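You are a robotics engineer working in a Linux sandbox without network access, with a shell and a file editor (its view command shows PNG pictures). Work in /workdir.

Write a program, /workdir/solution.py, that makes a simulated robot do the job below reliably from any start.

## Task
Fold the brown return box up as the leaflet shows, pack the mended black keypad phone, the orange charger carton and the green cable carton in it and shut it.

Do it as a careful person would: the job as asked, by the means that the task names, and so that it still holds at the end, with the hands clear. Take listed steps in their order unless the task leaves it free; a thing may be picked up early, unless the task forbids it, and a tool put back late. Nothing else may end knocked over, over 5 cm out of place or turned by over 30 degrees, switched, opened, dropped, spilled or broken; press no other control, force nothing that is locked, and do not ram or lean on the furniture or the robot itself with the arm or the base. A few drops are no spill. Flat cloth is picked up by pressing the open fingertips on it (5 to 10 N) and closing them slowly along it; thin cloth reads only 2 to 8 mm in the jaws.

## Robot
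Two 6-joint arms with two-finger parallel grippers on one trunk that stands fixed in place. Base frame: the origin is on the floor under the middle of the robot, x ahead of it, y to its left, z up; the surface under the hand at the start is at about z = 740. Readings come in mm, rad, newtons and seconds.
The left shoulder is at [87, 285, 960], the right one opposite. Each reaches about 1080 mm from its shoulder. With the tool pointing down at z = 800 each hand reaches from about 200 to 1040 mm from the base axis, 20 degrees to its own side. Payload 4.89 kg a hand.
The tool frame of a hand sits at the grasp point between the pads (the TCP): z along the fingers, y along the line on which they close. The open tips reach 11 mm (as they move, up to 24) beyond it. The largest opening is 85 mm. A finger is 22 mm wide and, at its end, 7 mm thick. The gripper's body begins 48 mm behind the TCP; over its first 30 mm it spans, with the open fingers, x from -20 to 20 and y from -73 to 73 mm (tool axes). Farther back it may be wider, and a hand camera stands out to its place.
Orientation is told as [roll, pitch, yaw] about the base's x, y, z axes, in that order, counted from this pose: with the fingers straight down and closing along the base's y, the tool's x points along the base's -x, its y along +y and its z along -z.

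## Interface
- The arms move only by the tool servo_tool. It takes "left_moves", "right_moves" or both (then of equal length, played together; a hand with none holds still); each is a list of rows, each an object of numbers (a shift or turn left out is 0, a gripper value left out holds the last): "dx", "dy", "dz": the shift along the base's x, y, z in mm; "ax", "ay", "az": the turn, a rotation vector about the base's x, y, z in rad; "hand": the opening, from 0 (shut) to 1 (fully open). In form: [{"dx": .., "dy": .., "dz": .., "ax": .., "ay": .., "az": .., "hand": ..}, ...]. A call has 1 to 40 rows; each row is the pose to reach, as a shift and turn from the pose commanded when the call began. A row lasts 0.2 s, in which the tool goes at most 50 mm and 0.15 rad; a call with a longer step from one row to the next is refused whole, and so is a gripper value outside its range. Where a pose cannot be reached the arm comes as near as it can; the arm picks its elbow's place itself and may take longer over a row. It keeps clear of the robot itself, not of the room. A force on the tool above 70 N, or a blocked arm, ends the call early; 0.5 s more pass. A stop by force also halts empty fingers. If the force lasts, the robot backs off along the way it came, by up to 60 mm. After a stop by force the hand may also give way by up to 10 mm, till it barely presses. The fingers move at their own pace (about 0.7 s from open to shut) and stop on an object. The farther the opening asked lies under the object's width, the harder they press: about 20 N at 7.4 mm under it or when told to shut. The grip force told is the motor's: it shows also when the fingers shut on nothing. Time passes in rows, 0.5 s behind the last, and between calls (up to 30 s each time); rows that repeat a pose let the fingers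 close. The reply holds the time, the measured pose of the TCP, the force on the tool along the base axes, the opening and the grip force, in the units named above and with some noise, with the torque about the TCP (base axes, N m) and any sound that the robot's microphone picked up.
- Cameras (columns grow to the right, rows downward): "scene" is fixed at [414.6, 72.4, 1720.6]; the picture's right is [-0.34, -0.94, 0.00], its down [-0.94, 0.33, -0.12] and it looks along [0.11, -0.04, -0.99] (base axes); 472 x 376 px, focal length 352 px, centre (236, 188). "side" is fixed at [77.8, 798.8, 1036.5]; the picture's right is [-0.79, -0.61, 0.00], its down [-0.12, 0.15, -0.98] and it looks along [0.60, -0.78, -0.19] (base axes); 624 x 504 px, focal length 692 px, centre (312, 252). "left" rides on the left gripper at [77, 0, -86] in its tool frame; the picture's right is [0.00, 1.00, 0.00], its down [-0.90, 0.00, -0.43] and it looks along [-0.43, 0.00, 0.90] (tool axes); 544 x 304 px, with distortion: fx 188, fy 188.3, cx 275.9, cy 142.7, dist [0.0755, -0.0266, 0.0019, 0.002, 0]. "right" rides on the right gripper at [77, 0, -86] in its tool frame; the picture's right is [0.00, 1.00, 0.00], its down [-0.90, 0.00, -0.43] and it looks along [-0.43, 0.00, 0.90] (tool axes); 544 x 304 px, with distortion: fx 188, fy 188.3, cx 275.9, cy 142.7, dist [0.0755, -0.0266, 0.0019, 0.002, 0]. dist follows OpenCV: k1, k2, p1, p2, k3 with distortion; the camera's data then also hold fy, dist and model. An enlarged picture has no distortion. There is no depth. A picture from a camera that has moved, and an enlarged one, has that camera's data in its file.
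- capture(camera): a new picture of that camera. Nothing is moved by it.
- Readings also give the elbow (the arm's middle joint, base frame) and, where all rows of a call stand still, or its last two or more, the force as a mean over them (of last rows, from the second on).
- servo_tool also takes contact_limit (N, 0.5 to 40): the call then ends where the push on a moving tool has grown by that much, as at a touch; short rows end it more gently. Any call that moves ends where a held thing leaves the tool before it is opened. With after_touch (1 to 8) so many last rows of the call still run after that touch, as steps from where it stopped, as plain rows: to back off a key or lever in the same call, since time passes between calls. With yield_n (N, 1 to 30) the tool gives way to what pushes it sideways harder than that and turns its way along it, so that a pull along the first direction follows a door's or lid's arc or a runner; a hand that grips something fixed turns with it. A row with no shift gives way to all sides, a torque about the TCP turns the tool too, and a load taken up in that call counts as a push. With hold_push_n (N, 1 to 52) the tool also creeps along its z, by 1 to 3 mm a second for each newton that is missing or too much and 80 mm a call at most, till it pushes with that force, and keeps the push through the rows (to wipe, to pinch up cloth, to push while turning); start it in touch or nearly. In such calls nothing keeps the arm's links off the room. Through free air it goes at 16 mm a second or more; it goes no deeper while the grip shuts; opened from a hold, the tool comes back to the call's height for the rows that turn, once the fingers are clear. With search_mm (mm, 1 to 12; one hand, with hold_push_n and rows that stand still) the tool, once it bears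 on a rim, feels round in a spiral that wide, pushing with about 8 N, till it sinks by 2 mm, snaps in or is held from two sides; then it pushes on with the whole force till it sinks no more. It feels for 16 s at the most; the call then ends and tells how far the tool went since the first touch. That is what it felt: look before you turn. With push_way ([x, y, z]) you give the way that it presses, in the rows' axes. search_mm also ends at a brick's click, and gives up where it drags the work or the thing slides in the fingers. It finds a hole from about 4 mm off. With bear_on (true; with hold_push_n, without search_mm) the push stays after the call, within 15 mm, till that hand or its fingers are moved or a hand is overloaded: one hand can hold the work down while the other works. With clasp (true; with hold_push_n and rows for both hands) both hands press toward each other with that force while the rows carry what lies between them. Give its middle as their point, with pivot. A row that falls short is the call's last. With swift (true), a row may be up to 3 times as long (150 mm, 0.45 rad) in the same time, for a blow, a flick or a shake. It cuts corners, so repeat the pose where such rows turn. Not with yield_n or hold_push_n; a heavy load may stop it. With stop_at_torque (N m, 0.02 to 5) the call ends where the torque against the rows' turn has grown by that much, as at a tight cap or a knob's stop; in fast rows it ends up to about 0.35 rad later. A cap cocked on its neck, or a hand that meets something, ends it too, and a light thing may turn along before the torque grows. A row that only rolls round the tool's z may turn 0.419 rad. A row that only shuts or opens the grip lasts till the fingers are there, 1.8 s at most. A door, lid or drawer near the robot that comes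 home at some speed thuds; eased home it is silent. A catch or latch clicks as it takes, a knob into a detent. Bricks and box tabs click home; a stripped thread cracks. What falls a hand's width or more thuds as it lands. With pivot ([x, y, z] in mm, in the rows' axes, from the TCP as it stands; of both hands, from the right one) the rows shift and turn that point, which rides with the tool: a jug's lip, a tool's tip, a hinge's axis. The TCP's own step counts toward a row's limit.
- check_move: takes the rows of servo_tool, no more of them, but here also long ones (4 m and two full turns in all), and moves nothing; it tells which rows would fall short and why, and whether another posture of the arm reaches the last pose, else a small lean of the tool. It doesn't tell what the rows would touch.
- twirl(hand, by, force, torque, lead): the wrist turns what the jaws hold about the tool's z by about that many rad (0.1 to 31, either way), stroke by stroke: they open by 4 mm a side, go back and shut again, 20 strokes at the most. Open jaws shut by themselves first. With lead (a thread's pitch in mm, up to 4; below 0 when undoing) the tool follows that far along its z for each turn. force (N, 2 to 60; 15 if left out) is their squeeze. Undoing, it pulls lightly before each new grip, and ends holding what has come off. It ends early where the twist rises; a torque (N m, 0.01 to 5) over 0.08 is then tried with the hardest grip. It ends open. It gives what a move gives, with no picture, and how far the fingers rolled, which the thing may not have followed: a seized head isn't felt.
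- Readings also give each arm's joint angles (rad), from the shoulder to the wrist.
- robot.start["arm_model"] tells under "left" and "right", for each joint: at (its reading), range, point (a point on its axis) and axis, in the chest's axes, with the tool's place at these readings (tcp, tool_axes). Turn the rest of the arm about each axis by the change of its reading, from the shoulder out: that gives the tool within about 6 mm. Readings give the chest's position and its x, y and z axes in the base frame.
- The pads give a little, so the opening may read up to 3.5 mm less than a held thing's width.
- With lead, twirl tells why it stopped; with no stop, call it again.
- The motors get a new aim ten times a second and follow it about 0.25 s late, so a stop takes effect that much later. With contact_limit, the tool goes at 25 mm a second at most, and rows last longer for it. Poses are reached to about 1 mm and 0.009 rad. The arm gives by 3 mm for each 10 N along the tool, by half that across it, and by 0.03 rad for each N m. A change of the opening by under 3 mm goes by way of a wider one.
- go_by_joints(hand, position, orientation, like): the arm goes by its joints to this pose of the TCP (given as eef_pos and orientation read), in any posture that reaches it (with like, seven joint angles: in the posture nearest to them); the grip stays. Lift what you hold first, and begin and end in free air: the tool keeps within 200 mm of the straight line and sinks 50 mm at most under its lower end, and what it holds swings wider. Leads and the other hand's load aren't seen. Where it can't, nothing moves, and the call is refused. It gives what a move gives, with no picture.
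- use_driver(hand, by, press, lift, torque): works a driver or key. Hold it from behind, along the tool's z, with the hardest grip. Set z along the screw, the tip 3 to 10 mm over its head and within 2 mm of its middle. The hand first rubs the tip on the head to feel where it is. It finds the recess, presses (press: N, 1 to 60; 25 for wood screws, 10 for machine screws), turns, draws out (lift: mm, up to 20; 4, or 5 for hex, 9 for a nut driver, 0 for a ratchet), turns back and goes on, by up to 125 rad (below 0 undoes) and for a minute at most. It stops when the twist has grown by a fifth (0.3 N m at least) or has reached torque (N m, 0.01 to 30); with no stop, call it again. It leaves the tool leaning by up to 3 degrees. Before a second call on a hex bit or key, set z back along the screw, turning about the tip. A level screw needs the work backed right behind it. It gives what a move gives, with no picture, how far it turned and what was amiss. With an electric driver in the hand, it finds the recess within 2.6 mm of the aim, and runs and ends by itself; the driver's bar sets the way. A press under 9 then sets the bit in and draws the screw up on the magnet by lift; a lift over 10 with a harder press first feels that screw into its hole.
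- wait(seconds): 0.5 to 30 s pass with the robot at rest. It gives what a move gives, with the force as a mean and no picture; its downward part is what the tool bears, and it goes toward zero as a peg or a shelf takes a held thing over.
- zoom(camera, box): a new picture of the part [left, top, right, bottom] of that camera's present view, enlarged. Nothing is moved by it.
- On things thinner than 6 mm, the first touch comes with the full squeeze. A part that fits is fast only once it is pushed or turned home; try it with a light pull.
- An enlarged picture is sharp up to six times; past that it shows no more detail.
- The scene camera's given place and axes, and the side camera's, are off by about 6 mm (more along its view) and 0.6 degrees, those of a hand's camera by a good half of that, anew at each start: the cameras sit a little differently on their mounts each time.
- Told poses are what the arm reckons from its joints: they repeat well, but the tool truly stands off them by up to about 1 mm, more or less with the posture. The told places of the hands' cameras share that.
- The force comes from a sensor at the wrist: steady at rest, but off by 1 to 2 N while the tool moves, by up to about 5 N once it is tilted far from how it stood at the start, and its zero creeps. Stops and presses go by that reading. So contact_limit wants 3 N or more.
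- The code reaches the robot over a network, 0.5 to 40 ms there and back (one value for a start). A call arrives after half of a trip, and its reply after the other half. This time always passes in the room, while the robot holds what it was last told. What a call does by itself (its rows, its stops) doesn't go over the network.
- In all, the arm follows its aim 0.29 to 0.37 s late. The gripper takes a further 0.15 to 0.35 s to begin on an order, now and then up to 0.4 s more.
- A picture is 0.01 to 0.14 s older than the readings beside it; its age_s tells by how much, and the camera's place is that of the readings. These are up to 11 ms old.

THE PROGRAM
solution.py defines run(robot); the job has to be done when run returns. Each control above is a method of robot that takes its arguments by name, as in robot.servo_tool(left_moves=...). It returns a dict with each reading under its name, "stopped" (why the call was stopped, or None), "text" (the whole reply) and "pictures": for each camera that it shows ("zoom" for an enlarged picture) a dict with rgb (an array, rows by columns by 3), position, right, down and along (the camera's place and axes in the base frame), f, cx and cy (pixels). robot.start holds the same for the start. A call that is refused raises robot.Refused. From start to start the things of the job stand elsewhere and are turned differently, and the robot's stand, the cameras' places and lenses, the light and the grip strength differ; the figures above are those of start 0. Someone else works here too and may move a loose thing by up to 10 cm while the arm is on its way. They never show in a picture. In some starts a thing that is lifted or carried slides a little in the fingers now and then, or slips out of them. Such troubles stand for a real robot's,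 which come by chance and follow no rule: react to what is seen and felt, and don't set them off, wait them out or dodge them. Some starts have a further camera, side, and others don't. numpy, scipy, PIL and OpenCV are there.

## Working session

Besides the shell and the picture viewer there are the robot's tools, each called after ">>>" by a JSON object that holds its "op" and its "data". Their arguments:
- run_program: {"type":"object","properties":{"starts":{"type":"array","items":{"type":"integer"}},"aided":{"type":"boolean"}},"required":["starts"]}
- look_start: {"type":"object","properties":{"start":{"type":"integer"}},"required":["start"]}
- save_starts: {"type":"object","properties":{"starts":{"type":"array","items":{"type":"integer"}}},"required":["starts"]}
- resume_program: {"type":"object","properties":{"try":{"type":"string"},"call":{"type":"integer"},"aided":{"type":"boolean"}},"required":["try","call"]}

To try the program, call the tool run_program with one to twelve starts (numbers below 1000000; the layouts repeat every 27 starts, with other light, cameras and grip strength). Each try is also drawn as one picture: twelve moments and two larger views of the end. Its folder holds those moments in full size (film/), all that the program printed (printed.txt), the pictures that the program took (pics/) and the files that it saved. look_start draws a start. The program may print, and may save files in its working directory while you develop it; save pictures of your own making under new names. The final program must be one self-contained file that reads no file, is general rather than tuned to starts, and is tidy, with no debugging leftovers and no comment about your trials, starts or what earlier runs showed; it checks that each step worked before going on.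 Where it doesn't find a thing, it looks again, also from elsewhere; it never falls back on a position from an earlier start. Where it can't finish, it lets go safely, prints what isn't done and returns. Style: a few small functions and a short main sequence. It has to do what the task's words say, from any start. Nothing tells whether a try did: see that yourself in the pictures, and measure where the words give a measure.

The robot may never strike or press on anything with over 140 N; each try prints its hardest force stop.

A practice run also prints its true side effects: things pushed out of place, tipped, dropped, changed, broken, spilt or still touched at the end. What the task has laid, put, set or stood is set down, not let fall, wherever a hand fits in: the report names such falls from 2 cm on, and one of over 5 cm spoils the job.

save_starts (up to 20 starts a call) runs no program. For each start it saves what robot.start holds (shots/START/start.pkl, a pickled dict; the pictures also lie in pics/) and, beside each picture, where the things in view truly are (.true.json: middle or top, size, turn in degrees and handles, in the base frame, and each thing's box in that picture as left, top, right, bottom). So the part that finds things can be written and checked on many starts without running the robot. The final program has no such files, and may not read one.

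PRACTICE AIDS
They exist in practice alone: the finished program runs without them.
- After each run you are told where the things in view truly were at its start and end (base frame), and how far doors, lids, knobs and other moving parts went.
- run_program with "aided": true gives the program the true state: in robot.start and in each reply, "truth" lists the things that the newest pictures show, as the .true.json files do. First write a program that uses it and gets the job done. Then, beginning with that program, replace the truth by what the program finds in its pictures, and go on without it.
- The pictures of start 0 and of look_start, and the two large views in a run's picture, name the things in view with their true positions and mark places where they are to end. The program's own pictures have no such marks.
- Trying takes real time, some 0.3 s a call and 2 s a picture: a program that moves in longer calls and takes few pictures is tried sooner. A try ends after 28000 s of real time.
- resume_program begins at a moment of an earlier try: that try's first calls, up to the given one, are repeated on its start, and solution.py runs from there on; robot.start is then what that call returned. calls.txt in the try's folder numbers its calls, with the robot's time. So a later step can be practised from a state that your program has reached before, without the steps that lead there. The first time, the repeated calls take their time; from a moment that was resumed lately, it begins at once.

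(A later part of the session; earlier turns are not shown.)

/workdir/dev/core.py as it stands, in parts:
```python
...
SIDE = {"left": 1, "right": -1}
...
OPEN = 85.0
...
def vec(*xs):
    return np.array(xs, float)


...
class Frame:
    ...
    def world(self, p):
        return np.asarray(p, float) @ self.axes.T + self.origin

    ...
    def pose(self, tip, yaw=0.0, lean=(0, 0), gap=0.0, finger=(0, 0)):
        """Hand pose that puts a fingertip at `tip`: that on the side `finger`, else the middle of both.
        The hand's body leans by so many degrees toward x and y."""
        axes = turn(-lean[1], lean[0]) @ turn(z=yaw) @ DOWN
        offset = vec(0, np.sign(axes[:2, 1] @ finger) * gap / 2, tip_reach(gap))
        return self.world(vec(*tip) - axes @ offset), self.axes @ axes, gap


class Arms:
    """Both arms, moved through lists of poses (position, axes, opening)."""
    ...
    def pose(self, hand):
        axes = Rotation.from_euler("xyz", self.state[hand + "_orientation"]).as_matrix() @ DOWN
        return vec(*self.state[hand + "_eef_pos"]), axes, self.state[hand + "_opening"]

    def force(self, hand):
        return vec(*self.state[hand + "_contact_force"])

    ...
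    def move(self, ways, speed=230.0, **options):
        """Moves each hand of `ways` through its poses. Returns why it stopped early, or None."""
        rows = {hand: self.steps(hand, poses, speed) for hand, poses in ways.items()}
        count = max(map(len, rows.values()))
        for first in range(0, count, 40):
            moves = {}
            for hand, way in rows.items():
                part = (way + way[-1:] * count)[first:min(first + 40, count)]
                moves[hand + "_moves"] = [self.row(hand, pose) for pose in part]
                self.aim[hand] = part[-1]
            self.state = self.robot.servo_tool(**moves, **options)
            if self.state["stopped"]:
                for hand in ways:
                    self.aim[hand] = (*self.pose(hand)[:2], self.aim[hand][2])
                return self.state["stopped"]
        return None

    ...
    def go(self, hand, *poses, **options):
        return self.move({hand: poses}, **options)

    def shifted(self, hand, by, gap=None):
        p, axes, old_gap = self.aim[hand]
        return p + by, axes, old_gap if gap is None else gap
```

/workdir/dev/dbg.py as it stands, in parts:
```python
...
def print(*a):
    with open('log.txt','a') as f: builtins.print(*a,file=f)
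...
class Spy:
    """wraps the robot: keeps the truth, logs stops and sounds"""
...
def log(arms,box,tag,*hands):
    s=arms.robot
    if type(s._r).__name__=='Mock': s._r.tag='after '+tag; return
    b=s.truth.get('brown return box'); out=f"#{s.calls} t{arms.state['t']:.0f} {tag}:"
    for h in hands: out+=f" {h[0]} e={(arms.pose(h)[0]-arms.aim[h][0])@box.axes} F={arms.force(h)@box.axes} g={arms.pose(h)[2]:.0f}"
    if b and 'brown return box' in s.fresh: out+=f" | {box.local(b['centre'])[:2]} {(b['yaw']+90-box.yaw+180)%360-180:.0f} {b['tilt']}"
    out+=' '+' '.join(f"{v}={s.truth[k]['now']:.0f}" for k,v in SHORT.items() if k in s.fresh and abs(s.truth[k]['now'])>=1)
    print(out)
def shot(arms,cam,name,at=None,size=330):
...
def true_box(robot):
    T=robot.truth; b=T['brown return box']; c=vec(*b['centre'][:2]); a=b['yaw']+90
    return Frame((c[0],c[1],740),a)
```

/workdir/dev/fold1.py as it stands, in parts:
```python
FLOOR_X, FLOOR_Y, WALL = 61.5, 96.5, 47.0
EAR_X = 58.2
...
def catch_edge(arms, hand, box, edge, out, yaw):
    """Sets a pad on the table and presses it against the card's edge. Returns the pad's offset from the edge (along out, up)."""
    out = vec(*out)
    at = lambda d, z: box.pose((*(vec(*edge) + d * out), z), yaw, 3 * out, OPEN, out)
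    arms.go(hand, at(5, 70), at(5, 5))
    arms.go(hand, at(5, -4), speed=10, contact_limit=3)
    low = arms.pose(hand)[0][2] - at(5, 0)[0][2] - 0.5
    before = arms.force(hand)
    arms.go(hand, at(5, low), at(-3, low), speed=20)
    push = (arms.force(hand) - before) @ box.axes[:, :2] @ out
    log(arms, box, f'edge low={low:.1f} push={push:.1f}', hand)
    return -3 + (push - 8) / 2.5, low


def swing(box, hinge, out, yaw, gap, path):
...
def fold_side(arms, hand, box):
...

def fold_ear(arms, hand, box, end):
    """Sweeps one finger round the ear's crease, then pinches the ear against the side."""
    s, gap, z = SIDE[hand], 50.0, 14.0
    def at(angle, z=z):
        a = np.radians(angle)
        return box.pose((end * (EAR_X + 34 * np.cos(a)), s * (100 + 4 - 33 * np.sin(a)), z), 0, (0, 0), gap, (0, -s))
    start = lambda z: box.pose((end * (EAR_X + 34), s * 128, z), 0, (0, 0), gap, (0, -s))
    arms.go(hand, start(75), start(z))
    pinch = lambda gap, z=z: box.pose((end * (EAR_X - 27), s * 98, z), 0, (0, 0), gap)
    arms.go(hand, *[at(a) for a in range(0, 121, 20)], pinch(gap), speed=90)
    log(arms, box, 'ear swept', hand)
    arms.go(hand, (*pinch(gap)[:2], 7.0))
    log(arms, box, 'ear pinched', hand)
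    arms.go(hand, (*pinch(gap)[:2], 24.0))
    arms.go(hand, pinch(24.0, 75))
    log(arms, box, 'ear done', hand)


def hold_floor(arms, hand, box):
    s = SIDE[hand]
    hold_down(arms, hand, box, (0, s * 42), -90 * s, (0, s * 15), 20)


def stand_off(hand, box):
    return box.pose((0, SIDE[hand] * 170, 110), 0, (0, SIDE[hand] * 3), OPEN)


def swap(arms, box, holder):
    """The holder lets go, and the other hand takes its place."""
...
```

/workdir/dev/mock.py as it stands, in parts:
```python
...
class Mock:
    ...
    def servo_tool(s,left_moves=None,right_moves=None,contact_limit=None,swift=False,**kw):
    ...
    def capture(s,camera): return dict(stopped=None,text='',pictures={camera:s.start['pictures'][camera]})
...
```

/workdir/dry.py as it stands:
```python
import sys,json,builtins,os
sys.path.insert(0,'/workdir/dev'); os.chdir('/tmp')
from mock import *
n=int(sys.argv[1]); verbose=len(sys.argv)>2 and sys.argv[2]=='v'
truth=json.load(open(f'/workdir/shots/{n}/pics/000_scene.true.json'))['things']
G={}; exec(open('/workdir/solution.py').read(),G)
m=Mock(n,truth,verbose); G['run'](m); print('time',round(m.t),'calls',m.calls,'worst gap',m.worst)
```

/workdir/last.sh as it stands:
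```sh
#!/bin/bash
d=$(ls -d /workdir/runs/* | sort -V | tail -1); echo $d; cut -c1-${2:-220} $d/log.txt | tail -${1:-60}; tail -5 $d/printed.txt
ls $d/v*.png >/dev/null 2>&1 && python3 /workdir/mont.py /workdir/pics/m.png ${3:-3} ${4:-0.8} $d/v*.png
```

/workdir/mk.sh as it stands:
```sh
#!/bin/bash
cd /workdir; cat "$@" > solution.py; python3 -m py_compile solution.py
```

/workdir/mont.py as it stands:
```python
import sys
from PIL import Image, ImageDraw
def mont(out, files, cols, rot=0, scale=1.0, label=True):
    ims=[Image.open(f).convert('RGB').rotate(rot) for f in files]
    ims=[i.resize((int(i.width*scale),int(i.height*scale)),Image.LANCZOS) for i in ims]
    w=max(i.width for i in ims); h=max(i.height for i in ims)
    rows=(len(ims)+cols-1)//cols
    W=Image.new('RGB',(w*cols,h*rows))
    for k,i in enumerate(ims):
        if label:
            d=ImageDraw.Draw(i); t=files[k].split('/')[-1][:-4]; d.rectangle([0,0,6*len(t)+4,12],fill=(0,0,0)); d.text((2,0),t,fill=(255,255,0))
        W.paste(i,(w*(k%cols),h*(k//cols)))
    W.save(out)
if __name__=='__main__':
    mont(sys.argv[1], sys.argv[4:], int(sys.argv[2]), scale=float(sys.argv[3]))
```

>>> {"op": "run_program", "data": {"starts": [24], "aided": true}}

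```text
start 24: the program ran to its end; ended at 21 s after 11 calls; force stops 0; side effects: return box is still touched; picture: runs/012_start24/film.png
truly, at the start (base frame, mm): brown return box middle [524.0, 34.0, 741.0], turned -95.0 degrees; mended black keypad phone middle [507.0, -213.0, 748.0], turned -139.0 degrees; brown return box inside top [525.0, 34.0, 743.0], turned -95.0 degrees; orange charger carton middle [645.0, -195.0, 752.0], turned 56.0 degrees; green cable carton middle [777.0, -201.0, 749.0], turned -100.0 degrees; brown return box left side middle [535.0, 153.0, 741.0], turned to 0.0 degrees (shut 90.0, open 0.0); brown return box left back ear middle [619.0, 145.0, 741.0], turned to 0.0 degrees (shut 90.0, open 0.0); brown return box back wall middle [609.0, 26.0, 741.0], turned to -0.0 degrees (shut 90.0, open 0.0); brown return box left front ear middle [448.0, 161.0, 741.0], turned to -0.0 degrees (shut 90.0, open 0.0); yellow polishing cloth middle [503.0, -472.0, 760.0], its own corners [[578.0, -421.0, 741.0], [560.0, -513.0, 743.0], [438.0, -547.0, 741.0], [525.0, -409.0, 750.0]], 24% lying open; brown return box front wall middle [439.0, 41.0, 741.0], turned to -0.0 degrees (shut 90.0, open 0.0); brown return box left lid wing middle [701.0, 127.0, 741.0], turned to 0.0 degrees (shut 90.0, open 0.0); brown return box wall top middle [412.0, 44.0, 741.0], turned to -0.0 degrees (shut 90.0, open 0.0); brown return box lid middle [688.0, 19.0, 741.0], turned to -0.0 degrees (shut 90.0, open 0.0); brown return box inner wall middle [386.0, 46.0, 741.0], turned to -0.0 degrees (shut 90.0, open 0.0); green bench cloth middle [724.0, -476.0, 765.0], its own corners [[644.0, -461.0, 755.0], [642.0, -536.0, 745.0], [688.0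, -518.0, 767.0], [749.0, -366.0, 741.0]], 22% lying open
truly, at the end (base frame, mm): brown return box middle [525.0, 44.0, 741.0], turned -95.0 degrees; mended black keypad phone middle [507.0, -213.0, 748.0], turned -139.0 degrees; brown return box inside top [527.0, 43.0, 743.0], turned -95.0 degrees; orange charger carton middle [645.0, -195.0, 752.0], turned 56.0 degrees; green cable carton middle [777.0, -201.0, 749.0], turned -100.0 degrees; brown return box left side middle [536.0, 163.0, 742.0], turned to 1.3 degrees (shut 90.0, open 0.0); brown return box back wall middle [610.0, 36.0, 741.0], turned to 0.0 degrees (shut 90.0, open 0.0); brown return box front wall middle [440.0, 51.0, 742.0], turned to 0.1 degrees (shut 90.0, open 0.0); brown return box right side middle [514.0, -76.0, 744.0], turned to 5.6 degrees (shut 90.0, open 0.0); brown return box left back ear middle [621.0, 155.0, 742.0], turned to 0.1 degrees (shut 90.0, open 0.0); brown return box wall top middle [414.0, 54.0, 742.0], turned to -0.0 degrees (shut 90.0, open 0.0); brown return box left front ear middle [449.0, 171.0, 742.0], turned to 0.0 degrees (shut 90.0, open 0.0); brown return box right back ear middle [599.0, -84.0, 744.0], turned to 0.0 degrees (shut 90.0, open 0.0); brown return box right front ear middle [427.0, -68.0, 744.0], turned to -0.0 degrees (shut 90.0, open 0.0); brown return box inner wall middle [387.0, 56.0, 742.0], turned to -0.0 degrees (shut 90.0, open 0.0); brown return box lid middle [690.0, 28.0, 742.0], turned to -0.0 degrees (shut 90.0, open 0.0)
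truly, parts that move: brown return box left side turns from 90 (shut) to 0 (open) degrees: 0 at the start, 0 to 1.3 on the way, 1.3 at the end; brown return box left back ear turns from 90 (shut) to 0 (open) degrees: 0 at the start, 0 to 0.1 on the way, 0.1 at the end; brown return box back wall turns from 90 (shut) to 0 (open) degrees: -0 at the start, -0 to -0 on the way, 0 at the end; brown return box left front ear turns from 90 (shut) to 0 (open) degrees: -0 at the start, -0 to -0 on the way, 0 at the end; brown return box front wall turns from 90 (shut) to 0 (open) degrees: -0 at the start, -0 to 0.1 on the way, 0.1 at the end; brown return box left lid wing turns from 90 (shut) to 0 (open) degrees: 0 at the start, 0 to 0 on the way, 0 at the end; brown return box wall top turns from 90 (shut) to 0 (open) degrees: -0 at the start, -0 to -0 on the way, -0 at the end; brown return box lid turns from 90 (shut) to 0 (open) degrees: -0 at the start, -0 to -0 on the way, -0 at the end
```

```bash
cd /workdir; ./last.sh
```

```text
/workdir/runs/012_start24
#3 t5 hold: l e=[ 0.2 -0.4  6.6] F=[-4.3  0.8 17.6] g=20 | [0. 0.] 0 0 
#7 t10 edge low=-0.5 push=2.8: r e=[ 1.2 -0.9  0.5] F=[ 0.1 -2.9  2.4] g=85 | [-0.2  2. ] 0 0 
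#8 t13 side80: r e=[ 1.   0.  -0.9] F=[-1.2  1.9  0.7] g=85 | [ 0.1 10. ] 0 0 LS=1 RS=6
#9 t14 side135: r e=[ 1.  -0.2 -0.3] F=[-0.9  1.2  1.4] g=85 | [ 0.1 10. ] 0 0 LS=1 RS=6
#11 t21 side done: r e=[ 0.5 -0.5  0.3] F=[0.1 1.2 0.3] g=85 | [ 0.1 10. ] 0 0 LS=1 RS=6
#11 t21 end: l e=[ 0.4 -0.4  7.1] F=[-1.1  1.   2.3] g=20 | [ 0.1 10. ] 0 0 LS=1 RS=6
real 46.14725065231323
```

```bash
cd /workdir; python3 - <<'EOF'
s=open('dev/fold1.py').read()
s=s.replace("""    arms.go(hand, at(5, -4), speed=10, contact_limit=3)
    low = arms.pose(hand)[0][2] - at(5, 0)[0][2] - 0.5
    before = arms.force(hand)
    arms.go(hand, at(5, low), at(-3, low), speed=20)
    push = (arms.force(hand) - before) @ box.axes[:, :2] @ out
""","""    before = arms.force(hand)
    arms.go(hand, at(5, -2), speed=20)
    log(arms, box, 'touch', hand)
    low = arms.pose(hand)[0][2] - at(5, 0)[0][2] - 0.3
    arms.go(hand, at(5, low), at(-3, low), speed=20)
    push = (arms.force(hand) - before) @ box.axes[:, :2] @ out
""")
open('dev/fold1.py','w').write(s)
s=open('dev/core.py').read()
s=s.replace("""                for hand in ways:
                    self.aim[hand] = (*self.pose""","""                for hand in SIDE:
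                    self.aim[hand] = (*self.pose""")
open('dev/core.py','w').write(s)
EOF
cat > dev/m1.py <<'EOF'
def run(robot):
    robot=Spy(robot); arms=Arms(robot); box=true_box(robot)
    arms.move({'right':[stand_off('right',box)],'left':[box.pose((0,70,100),-90,(0,15),20)]})
    hold_floor(arms,'left',box)
    shot(arms,'right',None)
    fold_side(arms,'right',box)
    swap(arms,box,'left')
    shot(arms,'left',None)
    fold_side(arms,'left',box)
    for end in (1,-1): fold_ear(arms,'left',box,end)
    shot(arms,'left','l')
    swap(arms,box,'right')
    shot(arms,'right',None)
    for end in (1,-1): fold_ear(arms,'right',box,end)
    arms.move({'left':[arms.shifted('left',vec(0,0,80)),box.pose((0,170,230),0,(0,10),0)],'right':[box.pose((0,-170,230),0,(0,-10),OPEN)]})
    shot(arms,'side','side',box.world((0,0,20)))
    shot(arms,'scene','scene',box.world((0,0,20)))
    log(arms,box,'end')
    print('real',time.time()-robot.t0)
EOF
./mk.sh dev/core.py dev/dbg.py dev/fold1.py dev/m1.py
```

```text
(no output)
```

>>> {"op": "run_program", "data": {"starts": [24], "aided": true}}

```text
start 24: the program ran to its end; ended at 87 s after 50 calls; force stops 0; side effects: none; picture: runs/013_start24/film.png
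truly, at the start (base frame, mm): brown return box middle [524.0, 34.0, 741.0], turned -95.0 degrees; mended black keypad phone middle [507.0, -213.0, 748.0], turned -139.0 degrees; brown return box inside top [525.0, 34.0, 743.0], turned -95.0 degrees; orange charger carton middle [645.0, -195.0, 752.0], turned 56.0 degrees; green cable carton middle [777.0, -201.0, 749.0], turned -100.0 degrees; brown return box left side middle [535.0, 153.0, 741.0], turned to 0.0 degrees (shut 90.0, open 0.0); brown return box left back ear middle [619.0, 145.0, 741.0], turned to 0.0 degrees (shut 90.0, open 0.0); brown return box back wall middle [609.0, 26.0, 741.0], turned to -0.0 degrees (shut 90.0, open 0.0); brown return box left front ear middle [448.0, 161.0, 741.0], turned to -0.0 degrees (shut 90.0, open 0.0); yellow polishing cloth middle [503.0, -472.0, 760.0], its own corners [[578.0, -421.0, 741.0], [560.0, -513.0, 743.0], [438.0, -547.0, 741.0], [525.0, -409.0, 750.0]], 24% lying open; brown return box front wall middle [439.0, 41.0, 741.0], turned to -0.0 degrees (shut 90.0, open 0.0); brown return box left lid wing middle [701.0, 127.0, 741.0], turned to 0.0 degrees (shut 90.0, open 0.0); brown return box wall top middle [412.0, 44.0, 741.0], turned to -0.0 degrees (shut 90.0, open 0.0); brown return box lid middle [688.0, 19.0, 741.0], turned to -0.0 degrees (shut 90.0, open 0.0); brown return box inner wall middle [386.0, 46.0, 741.0], turned to -0.0 degrees (shut 90.0, open 0.0); green bench cloth middle [724.0, -476.0, 765.0], its own corners [[644.0, -461.0, 755.0], [642.0, -536.0, 745.0], [688.0, -518.0, 767.0], [749.0, -366.0, 741.0]], 22% lying open
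truly, at the end (base frame, mm): brown return box middle [525.0, 36.0, 741.0], turned -74.0 degrees; mended black keypad phone middle [507.0, -213.0, 748.0], turned -139.0 degrees; brown return box inside top [527.0, 37.0, 743.0], turned -74.0 degrees; orange charger carton middle [645.0, -195.0, 752.0], turned 56.0 degrees; green cable carton middle [777.0, -201.0, 749.0], turned -100.0 degrees; brown return box right front ear middle [467.0, -82.0, 765.0], turned to 7.2 degrees (shut 90.0, open 0.0); brown return box right side middle [552.0, -62.0, 764.0], turned to 76.2 degrees (shut 90.0, open 0.0); brown return box left back ear middle [580.0, 149.0, 767.0], turned to 20.7 degrees (shut 90.0, open 0.0); brown return box left side middle [497.0, 135.0, 764.0], turned to 75.2 degrees (shut 90.0, open 0.0); brown return box right back ear middle [601.0, -22.0, 771.0], turned to 91.2 degrees (shut 90.0, open 0.0); brown return box left front ear middle [413.0, 112.0, 764.0], turned to -0.8 degrees (shut 90.0, open 0.0); brown return box left lid wing middle [658.0, 187.0, 742.0], turned to 0.1 degrees (shut 90.0, open 0.0); brown return box front wall middle [443.0, 14.0, 742.0], turned to 0.3 degrees (shut 90.0, open 0.0); brown return box wall top middle [417.0, 6.0, 742.0], turned to 0.9 degrees (shut 90.0, open 0.0); brown return box inner wall middle [391.0, -1.0, 742.0], turned to -0.0 degrees (shut 90.0, open 0.0); brown return box back wall middle [607.0, 59.0, 742.0], turned to 0.1 degrees (shut 90.0, open 0.0)
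truly, parts that move: brown return box left side turns from 90 (shut) to 0 (open) degrees: 0 at the start, 0 to 132.3 on the way, 75.2 at the end; brown return box left back ear turns from 90 (shut) to 0 (open) degrees: 0 at the start, 0 to 42.2 on the way, 20.7 at the end; brown return box back wall turns from 90 (shut) to 0 (open) degrees: -0 at the start, -8.4 to 0.2 on the way, 0.1 at the end; brown return box left front ear turns from 90 (shut) to 0 (open) degrees: -0 at the start, -0.8 to -0 on the way, -0.8 at the end; brown return box front wall turns from 90 (shut) to 0 (open) degrees: -0 at the start, -0 to 2.3 on the way, 0.3 at the end; brown return box left lid wing turns from 90 (shut) to 0 (open) degrees: 0 at the start, 0 to 0.1 on the way, 0.1 at the end; brown return box wall top turns from 90 (shut) to 0 (open) degrees: -0 at the start, -0 to 1.7 on the way, 0.9 at the end; brown return box lid turns from 90 (shut) to 0 (open) degrees: -0 at the start, -0.1 to 6.1 on the way, -0.1 at the end
```

```bash
cd /workdir; ./last.sh
```

```text
/workdir/runs/013_start24
#3 t6 hold: l e=[ 0.3 -0.   6.6] F=[-5.1  1.1 18.2] g=21 | [0. 0.] 0 0 
#6 t8 touch: r e=[-0.7 -0.1  1.6] F=[-1.4 -1.8  4.5] g=85 | [0. 0.] 0 0 
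#7 t9 edge low=-0.7 push=8.4: r e=[-0.5 -2.4  0.4] F=[ 0.6 -8.6  2.7] g=86 | [0. 0.] 0 0 
#8 t13 side80: r e=[ 0.  -0.9  0.8] F=[ 0.5 -0.9  1.7] g=85 | [-0.1  1. ] 0 0 RS=78
#9 t14 side135: r e=[-0.4 -0.2  1. ] F=[-0.3 -0.1  3.1] g=85 | [-0.1  1. ] 0 0 RS=133
#11 t21 side done: r e=[ 0.5  0.1 -0.7] F=[-0.1  1.2  0.3] g=85 | [0. 0.] 0 0 RS=76
#14 t28 hold: r e=[-0.2  0.2  7.1] F=[-3.9 -1.4 17.1] g=20 | [-0.1  1. ] 0 0 RS=76
#17 t30 touch: l e=[-0.4  0.2  1.7] F=[-0.5  0.2  3.7] g=86 | [-0.1  1. ] 0 0 RS=76
#18 t32 edge low=-0.6 push=8.5: l e=[0.3 2.9 0.1] F=[-1.   9.1  1.9] g=86 | [0. 0.] 0 0 RS=76
#19 t35 side80: l e=[0.4 0.5 0.9] F=[-1.9  3.3 -0.2] g=85 | [1.  0.1] 0 0 LS=80 RS=76
#20 t37 side135: l e=[-0.1  0.6  0.8] F=[-1.4  4.  -1. ] g=85 | [1.  0.1] 0 0 LS=132 RS=76
#22 t43 side done: l e=[ 0.5 -0.   0.8] F=[-1.3  0.2 -1.3] g=85 | [1.  0.1] 0 0 LS=76 RS=76
#24 t47 ear swept: l e=[5.6 5.1 2.5] F=[15.9 17.7  3.8] g=50 | [-29.2 -21.6] 14 2 LS=104 RS=76 LBE=36 FW=2 WT=2 BW=-8 LID=6
#25 t49 ear pinched: l e=[-0.2 -0.5  0.2] F=[ 0.4  1.3 -0.7] g=6 | [-28.3 -20.5] 15 0 LS=93 RS=76 LBE=32 WT=1
#27 t51 ear done: l e=[-0.8 -0.3  0.4] F=[ 0.4  0.2 -0.4] g=24 | [-28.3 -20.5] 14 0 LS=76 RS=76 LBE=22 WT=1
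#29 t55 ear swept: l e=[-2.8  2.   0.6] F=[-8.6  8.9  3.4] g=50 | [-20.3 -20.8] 12 2 LS=109 RS=76 LBE=22 FW=2 WT=1 BW=-6 LID=4
#30 t57 ear pinched: l e=[-0.1 -0.6  0.2] F=[ 0.2  0.4 -0.4] g=8 | [-21.3 -19.9] 12 0 LS=90 RS=76 LBE=21 WT=1
#32 t60 ear done: l e=[-0.  -0.4  0.3] F=[-0.1  0.2  0. ] g=24 | [-21.3 -19.9] 12 0 LS=76 RS=76 LBE=21 WT=1
#36 t67 hold: l e=[ 0.1 -0.1  6.8] F=[-4.4  0.1 17.8] g=20 | [-22.3 -20. ] 12 0 LS=76 RS=76 LBE=21 WT=1
#39 t71 ear swept: r e=[-0.  -0.5  0.6] F=[ 0.9 -0.   0.7] g=50 | [-21.3 -19.9] 12 0 LS=76 RS=80 LBE=21 RBE=128
#40 t73 ear pinched: r e=[-0.3 -4.8  0.9] F=[  1.9 -13.6   5.1] g=9 | [-21.6 -16.9] 12 0 LS=76 RS=92 LBE=21 RBE=172
#42 t75 ear done: r e=[-0.8  0.2 -0.2] F=[ 0.3  0.2 -0.1] g=24 | [-21.5 -17.9] 12 0 LS=76 RS=76 LBE=21 RBE=93 WT=1
#44 t79 ear swept: r e=[-1.9 -4.2 -1.5] F=[ -3.1 -12.4  -1.5] g=52 | [ -1.5 -17.2] 22 0 LS=76 RS=92 RFE=23 LBE=21 RBE=91 WT=1
#45 t81 ear pinched: r e=[-0.8 -4.9  0.7] F=[ -1.9 -16.    4.8] g=8 | [1.6 4.2] 21 0 LS=75 RS=92 RFE=22 LBE=21 RBE=91
#47 t84 ear done: r e=[0.  0.1 0.2] F=[ 0.4 -0.2 -0.3] g=24 | [1.7 3.2] 20 0 LS=75 RS=76 RFE=7 LBE=21 RBE=91
#50 t87 end: | [0.8 2.1] 21 0 LS=75 RS=76 RFE=7 LBE=21 RBE=91
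real 155.98352789878845
```

```bash
cd /workdir; cat >> dev/dbg.py <<'EOF'
def resume(robot,lift=15):
    robot=Spy(robot)
    if type(robot._r).__name__!='Mock':
        if lift: st=robot.servo_tool(left_moves=[dict(dz=lift)]*2,right_moves=[dict(dz=lift)]*2)
        else: st=robot.start
        robot.capture(camera='scene')
        if 'brown return box' not in robot.truth: robot.capture(camera='left'); robot.capture(camera='right')
        robot.start=st
    arms=Arms(robot)
    return robot,arms,true_box(robot)
EOF
python3 - <<'EOF'
s=open('dev/fold1.py').read()
i=s.index('def fold_ear'); j=s.index('def hold_floor')
s=s[:i]+'''def fold_ear(arms, hand, box, end, most=175):
    """Sweeps the shut fingers round the ear's crease, low down so that the side stays where it is."""
    s = SIDE[hand]
    def at(angle, z=9.0, clear=0.0):
        c, n = np.cos(np.radians(angle)), np.sin(np.radians(angle))
        off, lean = 1.5 + 11 * abs(n) + 7 * abs(c) + clear, np.interp(angle, [60, 150], [1, 0])
        tip = end * (EAR_X + 30 * c + off * n), s * (99 - 30 * n + off * c), z
        return box.pose(tip, 0, (end * 8 * lean, s * 20 * lean))
    arms.go(hand, at(0, 70, 30), at(0, clear=10))
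    arms.go(hand, *[at(a) for a in (0, 20, 40)], speed=90)
    log(arms, box, 'ear 40', hand)
    arms.go(hand, *[at(a) for a in np.linspace(60, most, 7)], speed=90)
    log(arms, box, 'ear swept', hand)
    arms.go(hand, at(150), at(120), at(120, 75), speed=120)
    log(arms, box, 'ear done', hand)


'''+s[j:]
open('dev/fold1.py','w').write(s)
EOF
cat > dev/m1.py <<'EOF'
def run(robot):
    robot,arms,box=resume(robot)
    hold_floor(arms,'right',box)
    shot(arms,'left',None)
    for end in (1,-1): fold_ear(arms,'left',box,end)
    swap(arms,box,'right')
    shot(arms,'right',None)
    for end in (1,-1): fold_ear(arms,'right',box,end)
    arms.move({'left':[arms.shifted('left',vec(0,0,80)),box.pose((0,170,230),0,(0,10),0)],'right':[box.pose((0,-170,230),0,(0,-10),OPEN)]})
    shot(arms,'side','side',box.world((0,0,20)))
    shot(arms,'scene','scene',box.world((0,0,20)))
    log(arms,box,'end')
    print('real',time.time()-robot.t0)
EOF
./mk.sh dev/core.py dev/dbg.py dev/fold1.py dev/m1.py; python3 dry.py 24
```

```text
time 37 calls 22 worst gap (np.float64(47.637070937431105), 'after ear done')
```

>>> {"op": "resume_program", "data": {"try": "013_start24", "call": 22, "aided": true}}

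```text
start 24: the program ran to its end; ended at 85 s after 29 calls; force stops 2, the hardest at 70 N; side effects: none; picture: runs/014_start24/film.png
truly, at the start (base frame, mm): brown return box middle [524.0, 34.0, 741.0], turned -95.0 degrees; mended black keypad phone middle [507.0, -213.0, 748.0], turned -139.0 degrees; brown return box inside top [525.0, 34.0, 743.0], turned -95.0 degrees; orange charger carton middle [645.0, -195.0, 752.0], turned 56.0 degrees; green cable carton middle [777.0, -201.0, 749.0], turned -100.0 degrees; brown return box left side middle [535.0, 153.0, 741.0], turned to 0.0 degrees (shut 90.0, open 0.0); brown return box left back ear middle [619.0, 145.0, 741.0], turned to 0.0 degrees (shut 90.0, open 0.0); brown return box back wall middle [609.0, 26.0, 741.0], turned to -0.0 degrees (shut 90.0, open 0.0); brown return box left front ear middle [448.0, 161.0, 741.0], turned to -0.0 degrees (shut 90.0, open 0.0); yellow polishing cloth middle [503.0, -472.0, 760.0], its own corners [[578.0, -421.0, 741.0], [560.0, -513.0, 743.0], [438.0, -547.0, 741.0], [525.0, -409.0, 750.0]], 24% lying open; brown return box front wall middle [439.0, 41.0, 741.0], turned to -0.0 degrees (shut 90.0, open 0.0); brown return box left lid wing middle [701.0, 127.0, 741.0], turned to 0.0 degrees (shut 90.0, open 0.0); brown return box wall top middle [412.0, 44.0, 741.0], turned to -0.0 degrees (shut 90.0, open 0.0); brown return box lid middle [688.0, 19.0, 741.0], turned to -0.0 degrees (shut 90.0, open 0.0); brown return box inner wall middle [386.0, 46.0, 741.0], turned to -0.0 degrees (shut 90.0, open 0.0); green bench cloth middle [724.0, -476.0, 765.0], its own corners [[644.0, -461.0, 755.0], [642.0, -536.0, 745.0], [688.0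, -518.0, 767.0], [749.0, -366.0, 741.0]], 22% lying open
truly, at the end (base frame, mm): brown return box middle [432.0, 56.0, 742.0], turned -90.0 degrees; mended black keypad phone middle [507.0, -213.0, 748.0], turned -139.0 degrees; brown return box inside top [434.0, 56.0, 743.0], turned -90.0 degrees; orange charger carton middle [645.0, -195.0, 752.0], turned 56.0 degrees; green cable carton middle [777.0, -201.0, 749.0], turned -100.0 degrees; brown return box right back ear middle [516.0, -50.0, 763.0], turned to -0.5 degrees (shut 90.0, open 0.0); brown return box left back ear middle [500.0, 136.0, 771.0], turned to 68.5 degrees (shut 90.0, open 0.0); brown return box right side middle [432.0, -49.0, 763.0], turned to 66.9 degrees (shut 90.0, open 0.0); brown return box left side middle [432.0, 160.0, 764.0], turned to 72.9 degrees (shut 90.0, open 0.0); brown return box left lid wing middle [600.0, 165.0, 742.0], turned to 1.3 degrees (shut 90.0, open 0.0); brown return box right lid wing middle [600.0, -53.0, 742.0], turned to 0.3 degrees (shut 90.0, open 0.0); brown return box right front ear middle [344.0, -49.0, 763.0], turned to 0.4 degrees (shut 90.0, open 0.0); brown return box back wall middle [517.0, 56.0, 742.0], turned to -0.6 degrees (shut 90.0, open 0.0); brown return box lid middle [597.0, 56.0, 742.0], turned to 0.4 degrees (shut 90.0, open 0.0); brown return box left front ear middle [345.0, 160.0, 764.0], turned to 0.7 degrees (shut 90.0, open 0.0); brown return box lid flap middle [673.0, 56.0, 742.0], turned to 0.0 degrees (shut 90.0, open 0.0)
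truly, parts that move: brown return box left side turns from 90 (shut) to 0 (open) degrees: 0 at the start, 0 to 132.3 on the way, 72.9 at the end; brown return box left back ear turns from 90 (shut) to 0 (open) degrees: 0 at the start, 0 to 172 on the way, 68.5 at the end; brown return box back wall turns from 90 (shut) to 0 (open) degrees: -0 at the start, -2.8 to 3.7 on the way, -0.6 at the end; brown return box left front ear turns from 90 (shut) to 0 (open) degrees: -0 at the start, -1 to 2.2 on the way, 0.7 at the end; brown return box front wall turns from 90 (shut) to 0 (open) degrees: -0 at the start, -0 to 2.2 on the way, 0.8 at the end; brown return box left lid wing turns from 90 (shut) to 0 (open) degrees: 0 at the start, 0 to 11.5 on the way, 1.3 at the end; brown return box wall top turns from 90 (shut) to 0 (open) degrees: -0 at the start, -0 to -0 on the way, -0 at the end; brown return box lid turns from 90 (shut) to 0 (open) degrees: -0 at the start, -0.4 to 6.4 on the way, 0.4 at the end
```

```bash
cd /workdir; ./last.sh
```

```text
/workdir/runs/014_start24
#4 t47 hold: r e=[-0.   0.   7.2] F=[-3.2 -1.  16.5] g=20 | [0. 0.] 0 0 LS=76 RS=76
#7 t50 ear 40: l e=[-0.4  0.   0.2] F=[-0.8  2.3 -1.1] g=0 | [0. 0.] 0 0 LS=89 RS=76 LBE=30
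#8 t52 ear swept: l e=[ 0.3 -0.9  0.2] F=[ 1.3 -0.6  0. ] g=0 | [0. 0.] 0 0 LS=61 RS=76 LBE=172
#9 t53 ear done: l e=[-0.4 -0.4  0.4] F=[-0.3  0.6 -0.4] g=0 | [0. 0.] 0 0 LS=60 RS=76 LBE=89
   STOP stopped in row 6 (left hand): the force on the tool passed its limit at 70 N (the readings are from after the stop); the commanded pose is now the measured one
#11 t57 ear 40: l e=[ 0.2 -0.1  0.2] F=[-0.9  0.4 -1.7] g=0 | [ 13.4 -15.9] 5 0 LS=70 RS=76 LFE=2 LBE=88
#12 t59 ear swept: l e=[ 1.1 -0.2  0.5] F=[-0.7  0.3 -0.1] g=0 | [ 38.4 -37.8] 3 0 LS=76 RS=75 LFE=1 LBE=88
#13 t60 ear done: l e=[ 0.5 -0.7  0.6] F=[-0.6  0.1 -1.2] g=0 | [ 36.7 -41. ] 5 0 LS=76 RS=75 LFE=1 LBE=88
#16 t66 hold: l e=[ 1.4  0.4 13.4] F=[-4.3  0.2 30.4] g=21 | [ 36.7 -41. ] 5 0 LS=74 RS=75 LFE=1 LBE=88
   STOP stopped in row 3 (left hand): the force on the tool passed its limit at 70 N (the readings are from after the stop); the commanded pose is now the measured one
#19 t70 ear 40: r e=[0. 0. 0.] F=[-0.2  5.2  0.5] g=3 | [51.   2.5] 0 0 LS=76 RS=71 LBE=87 RBE=-1
#20 t72 ear swept: r e=[1.8 1.8 4.4] F=[3.3 5.8 9.6] g=3 | [-12.1  12. ] -1 0 LS=76 RS=90 LBE=87
#21 t74 ear done: r e=[-3.4  0.  -5.1] F=[ -1.9   6.6 -24. ] g=3 | [ 5.7 26.6] 1 17 LS=76 RS=67 LBE=87 FW=2 BW=3
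   STOP stopped in row 4 (left hand): the held thing left the tool; the commanded pose is now the measured one
#23 t78 ear 40: r e=[-0.7 -0.1  4. ] F=[-0.6 -3.7 13.8] g=3 | [-140.2    7.8] 3 1 LS=73 RS=70 LBE=68 LW=1
#24 t80 ear swept: r e=[-0.7  3.9  4.5] F=[-1.   4.4 10.6] g=3 | [-77.4  12.3] 2 3 LS=73 RS=89 LBE=68 BW=3 LW=1
#25 t81 ear done: r e=[-0.6  2.4 -6.4] F=[ 3.7  6.4 -8.2] g=3 | [-105.   30.] 2 16 LS=73 RS=67 LBE=68 BW=-3 LID=6 LW=12
#29 t85 end: | [-94.6  13.8] 5 0 LS=73 RS=67 LBE=68 LW=1
real 79.27540826797485
```

```bash
cd /workdir
python3 - <<'EOF'
s=open('dev/fold1.py').read()
s=s.replace("""    arms.go(hand, at(0, 70, 30), at(0, clear=10))
    arms.go(hand, *[at(a) for a in (0, 20, 40)], speed=90)
    log(arms, box, 'ear 40', hand)
    arms.go(hand, *[at(a) for a in np.linspace(60, most, 7)], speed=90)
""","""    arms.go(hand, at(0, 75, 38))
    arms.go(hand, at(0, 9, 38), at(0, 9, 20), *[at(a) for a in np.linspace(0, most, 10)], speed=110)
""").replace("most=175","most=165")
s+='''

FRONT = 98.9   # from the front crease to the inner wall's edge


def raise_front(arms, hand, box):
    at = lambda x, z, lean=0: box.pose((x - 11 * np.cos(np.radians(lean)), 0, z - 11 * np.sin(np.radians(lean))), 0, (-lean, 0))
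    edge = -FLOOR_X - FRONT
    arms.go(hand, at(edge - 6, 70))
    arms.go(hand, at(edge - 6, 5))
    before = arms.force(hand)
    arms.go(hand, at(edge - 6, -2), speed=20)
    low = arms.pose(hand)[0][2] - at(0, 0)[0][2] - 0.3
    arms.go(hand, at(edge - 6, low), at(edge + 3, low), speed=20)
    push = -(arms.force(hand) - before) @ box.axes[:, 0]
    log(arms, box, f'edge low={low:.1f} push={push:.1f}', hand)
    r = FRONT - 3 + (push - 7) / 2.5
    arc = lambda a, r, lean: at(-FLOOR_X - r * np.cos(np.radians(a)), low + 0.5 + r * np.sin(np.radians(a)), lean)
    arms.go(hand, arc(0, r, 0), arc(4, r - 0.5, 0), arc(8, r - 1, 0), arc(12, r - 1.5, 0), speed=40)
    log(arms, box, 'front12', hand)
    arms.go(hand, arc(18, r - 2, 3), arc(24, r - 2, 8), arc(30, r - 2, 13), speed=50)
    log(arms, box, 'front30', hand)
    arms.go(hand, arc(40, r - 4, 20), arc(50, r - 10, 25), arc(60, 75, 25), speed=60)
    log(arms, box, 'front60', hand)
    shot(arms,'side','f60',box.world((-60,0,30)),260)
    arms.go(hand, arc(70, 60, 25), at(-66, 42, 20), speed=60)
    log(arms, box, 'front90', hand)
    shot(arms,'side','f90',box.world((-60,0,30)),260)
'''
open('dev/fold1.py','w').write(s)
EOF
cat > dev/m1.py <<'EOF'
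def run(robot):
    robot,arms,box=resume(robot)
    hold_floor(arms,'right',box)
    shot(arms,'left',None)
    for end in (1,-1): fold_ear(arms,'left',box,end)
    swap(arms,box,'right')
    shot(arms,'right',None)
    for end in (1,-1): fold_ear(arms,'right',box,end)
    arms.move({'left':[arms.shifted('left',vec(0,0,20))],'right':[box.pose((-170,0,90))]})
    arms.go('left',box.pose((25,15,20),-90,(18,12),20))
    arms.go('left',box.pose((25,15,-1.5),-90,(18,12),20),speed=40)
    shot(arms,'side','side',box.world((0,0,20)))
    shot(arms,'right',None)
    log(arms,box,'ears done','left')
    raise_front(arms,'right',box)
    print('real',time.time()-robot.t0)
EOF
./mk.sh dev/core.py dev/dbg.py dev/fold1.py dev/m1.py; python3 dry.py 24
```

```text
time 46 calls 28 worst gap (np.float64(48.63295882640574), '')
```

>>> {"op": "resume_program", "data": {"try": "013_start24", "call": 22, "aided": true}}

```text
start 24: the program ran to its end; ended at 97 s after 37 calls; force stops 0; side effects: return box is still touched; picture: runs/015_start24/film.png
truly, at the start (base frame, mm): brown return box middle [524.0, 34.0, 741.0], turned -95.0 degrees; mended black keypad phone middle [507.0, -213.0, 748.0], turned -139.0 degrees; brown return box inside top [525.0, 34.0, 743.0], turned -95.0 degrees; orange charger carton middle [645.0, -195.0, 752.0], turned 56.0 degrees; green cable carton middle [777.0, -201.0, 749.0], turned -100.0 degrees; brown return box left side middle [535.0, 153.0, 741.0], turned to 0.0 degrees (shut 90.0, open 0.0); brown return box left back ear middle [619.0, 145.0, 741.0], turned to 0.0 degrees (shut 90.0, open 0.0); brown return box back wall middle [609.0, 26.0, 741.0], turned to -0.0 degrees (shut 90.0, open 0.0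); brown return box left front ear middle [448.0, 161.0, 741.0], turned to -0.0 degrees (shut 90.0, open 0.0); yellow polishing cloth middle [503.0, -472.0, 760.0], its own corners [[578.0, -421.0, 741.0], [560.0, -513.0, 743.0], [438.0, -547.0, 741.0], [525.0, -409.0, 750.0]], 24% lying open; brown return box front wall middle [439.0, 41.0, 741.0], turned to -0.0 degrees (shut 90.0, open 0.0); brown return box left lid wing middle [701.0, 127.0, 741.0], turned to 0.0 degrees (shut 90.0, open 0.0); brown return box wall top middle [412.0, 44.0, 741.0], turned to -0.0 degrees (shut 90.0, open 0.0); brown return box lid middle [688.0, 19.0, 741.0], turned to -0.0 degrees (shut 90.0, open 0.0); brown return box inner wall middle [386.0, 46.0, 741.0], turned to -0.0 degrees (shut 90.0, open 0.0); green bench cloth middle [724.0, -476.0, 765.0], its own corners [[644.0, -461.0, 755.0], [642.0, -536.0, 745.0], [688.0, -518.0, 767.0], [749.0, -366.0, 741.0]], 22% lying open
truly, at the end (base frame, mm): brown return box middle [518.0, 36.0, 741.0], turned -96.0 degrees; mended black keypad phone middle [507.0, -213.0, 748.0], turned -139.0 degrees; brown return box inside top [520.0, 36.0, 743.0], turned -96.0 degrees; orange charger carton middle [645.0, -195.0, 752.0], turned 56.0 degrees; green cable carton middle [777.0, -201.0, 749.0], turned -100.0 degrees; brown return box back wall middle [603.0, 28.0, 742.0], turned to 0.1 degrees (shut 90.0, open 0.0); brown return box front wall middle [434.0, 45.0, 742.0], turned to 1.2 degrees (shut 90.0, open 0.0); brown return box wall top middle [407.0, 47.0, 743.0], turned to -1.5 degrees (shut 90.0, open 0.0); brown return box left back ear middle [587.0, 113.0, 774.0], turned to 83.8 degrees (shut 90.0, open 0.0); brown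 return box inner wall middle [381.0, 50.0, 742.0], turned to -1.5 degrees (shut 90.0, open 0.0); brown return box right front ear middle [449.0, -40.0, 776.0], turned to 83.1 degrees (shut 90.0, open 0.0); brown return box left front ear middle [465.0, 122.0, 775.0], turned to 83.0 degrees (shut 90.0, open 0.0); brown return box left side middle [529.0, 143.0, 763.0], turned to 64.6 degrees (shut 90.0, open 0.0); brown return box right back ear middle [571.0, -54.0, 775.0], turned to 84.2 degrees (shut 90.0, open 0.0); brown return box lid middle [683.0, 20.0, 742.0], turned to -0.1 degrees (shut 90.0, open 0.0); brown return box right side middle [508.0, -71.0, 762.0], turned to 60.4 degrees (shut 90.0, open 0.0)
truly, parts that move: brown return box left side turns from 90 (shut) to 0 (open) degrees: 0 at the start, 0 to 75.7 on the way, 64.6 at the end; brown return box left back ear turns from 90 (shut) to 0 (open) degrees: 0 at the start, 0 to 165 on the way, 83.8 at the end; brown return box back wall turns from 90 (shut) to 0 (open) degrees: -0 at the start, -0 to 0.1 on the way, 0.1 at the end; brown return box left front ear turns from 90 (shut) to 0 (open) degrees: -0 at the start, -0 to 163.8 on the way, 83 at the end; brown return box front wall turns from 90 (shut) to 0 (open) degrees: -0 at the start, -0 to 1.3 on the way, 1.2 at the end; brown return box left lid wing turns from 90 (shut) to 0 (open) degrees: 0 at the start, 0 to 0 on the way, -0 at the end; brown return box wall top turns from 90 (shut) to 0 (open) degrees: -0 at the start, -1.5 to -0 on the way, -1.5 at the end; brown return box lid turns from 90 (shut) to 0 (open) degrees: -0 at the start, -0.1 to -0 on the way, -0.1 at the end
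```

```bash
cd /workdir; ./last.sh
```

```text
/workdir/runs/015_start24
#4 t47 hold: r e=[0.3 0.1 7.1] F=[-3.1 -0.6 17.3] g=20 | [0. 0.] 0 0 LS=76 RS=76
#7 t51 ear swept: l e=[-0.2 -0.4 -0.2] F=[-0.2 -0.1 -0.3] g=0 | [0. 0.] 0 0 LS=68 RS=76 LBE=165
#8 t53 ear done: l e=[-0.5 -0.4 -0.2] F=[ 0.2  0.3 -0.4] g=0 | [0. 0.] 0 0 LS=60 RS=76 LBE=85
#10 t59 ear swept: l e=[ 0.8 -0.7 -0.1] F=[-0.6 -0.6 -0.5] g=0 | [1.  0.1] -1 0 LS=69 RS=76 LFE=164 LBE=84
#11 t60 ear done: l e=[0.5 0.1 0.2] F=[-0.3 -0.3 -1.1] g=0 | [1.  0.1] -1 0 LS=65 RS=76 LFE=84 LBE=84
#14 t67 hold: l e=[-0.2 -0.3  6.6] F=[-4.5  0.8 17.7] g=20 | [0. 0.] -1 0 LS=65 RS=76 LFE=83 LBE=84
#17 t73 ear swept: r e=[-1.1  0.3  0.7] F=[1.  1.  0.4] g=0 | [1.  0.1] -1 0 LS=65 RS=68 LFE=83 LBE=84 RBE=164
#18 t74 ear done: r e=[-1.4  0.2  0.8] F=[ 0.7  1.1 -0.2] g=0 | [1.  0.1] -1 0 LS=65 RS=60 LFE=83 LBE=84 RBE=85
#20 t80 ear swept: r e=[-0.5  0.8 -0.1] F=[-0.2  1.   0.1] g=0 | [1.  0.1] 0 0 LS=65 RS=69 LFE=83 RFE=164 LBE=84 RBE=84
#21 t82 ear done: r e=[-0.4  0.3  0.9] F=[0.3 0.6 0.1] g=0 | [1.  0.1] 0 0 LS=65 RS=60 LFE=83 RFE=84 LBE=84 RBE=84
#27 t86 ears done: l e=[2.6 0.  3.8] F=[ 4.1 -0.1 10.9] g=22 | [-6.2  1.5] -1 0 LS=65 RS=60 LFE=83 RFE=83 LBE=84 RBE=84
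#31 t91 edge low=1.5 push=1.8: r e=[-1.4  0.6  1.7] F=[-1.6  0.5  3.4] g=0 | [-6.2  1.5] -1 0 LS=65 RS=60 LFE=83 RFE=83 LBE=84 RBE=84 FW=1 WT=-2 IW=-2
#32 t92 front12: r e=[-0.4  0.5  0.5] F=[ 0.2  0.2 -0.5] g=0 | [-6.2  1.5] -1 0 LS=65 RS=60 LFE=83 RFE=83 LBE=84 RBE=84 FW=1 WT=-2 IW=-2
#33 t94 front30: r e=[-0.6  0.5  0.7] F=[-0.2 -0.4  0.3] g=0 | [-6.2  1.5] -1 0 LS=65 RS=60 LFE=83 RFE=83 LBE=84 RBE=84 FW=1 WT=-2 IW=-2
#34 t96 front60: r e=[-0.1  0.5  0.4] F=[-2.6 -0.8  0.2] g=0 | [-7.1  1.4] -1 0 LS=65 RS=60 LFE=83 RFE=83 LBE=84 RBE=84 FW=1 WT=-2 IW=-2
#36 t97 front90: r e=[-1.   0.3  0.3] F=[-1.6 -0.4  0.6] g=0 | [-7.1  1.4] -1 0 LS=65 RS=60 LFE=83 RFE=83 LBE=84 RBE=84 FW=1 WT=-2 IW=-2
real 89.3553831577301
```

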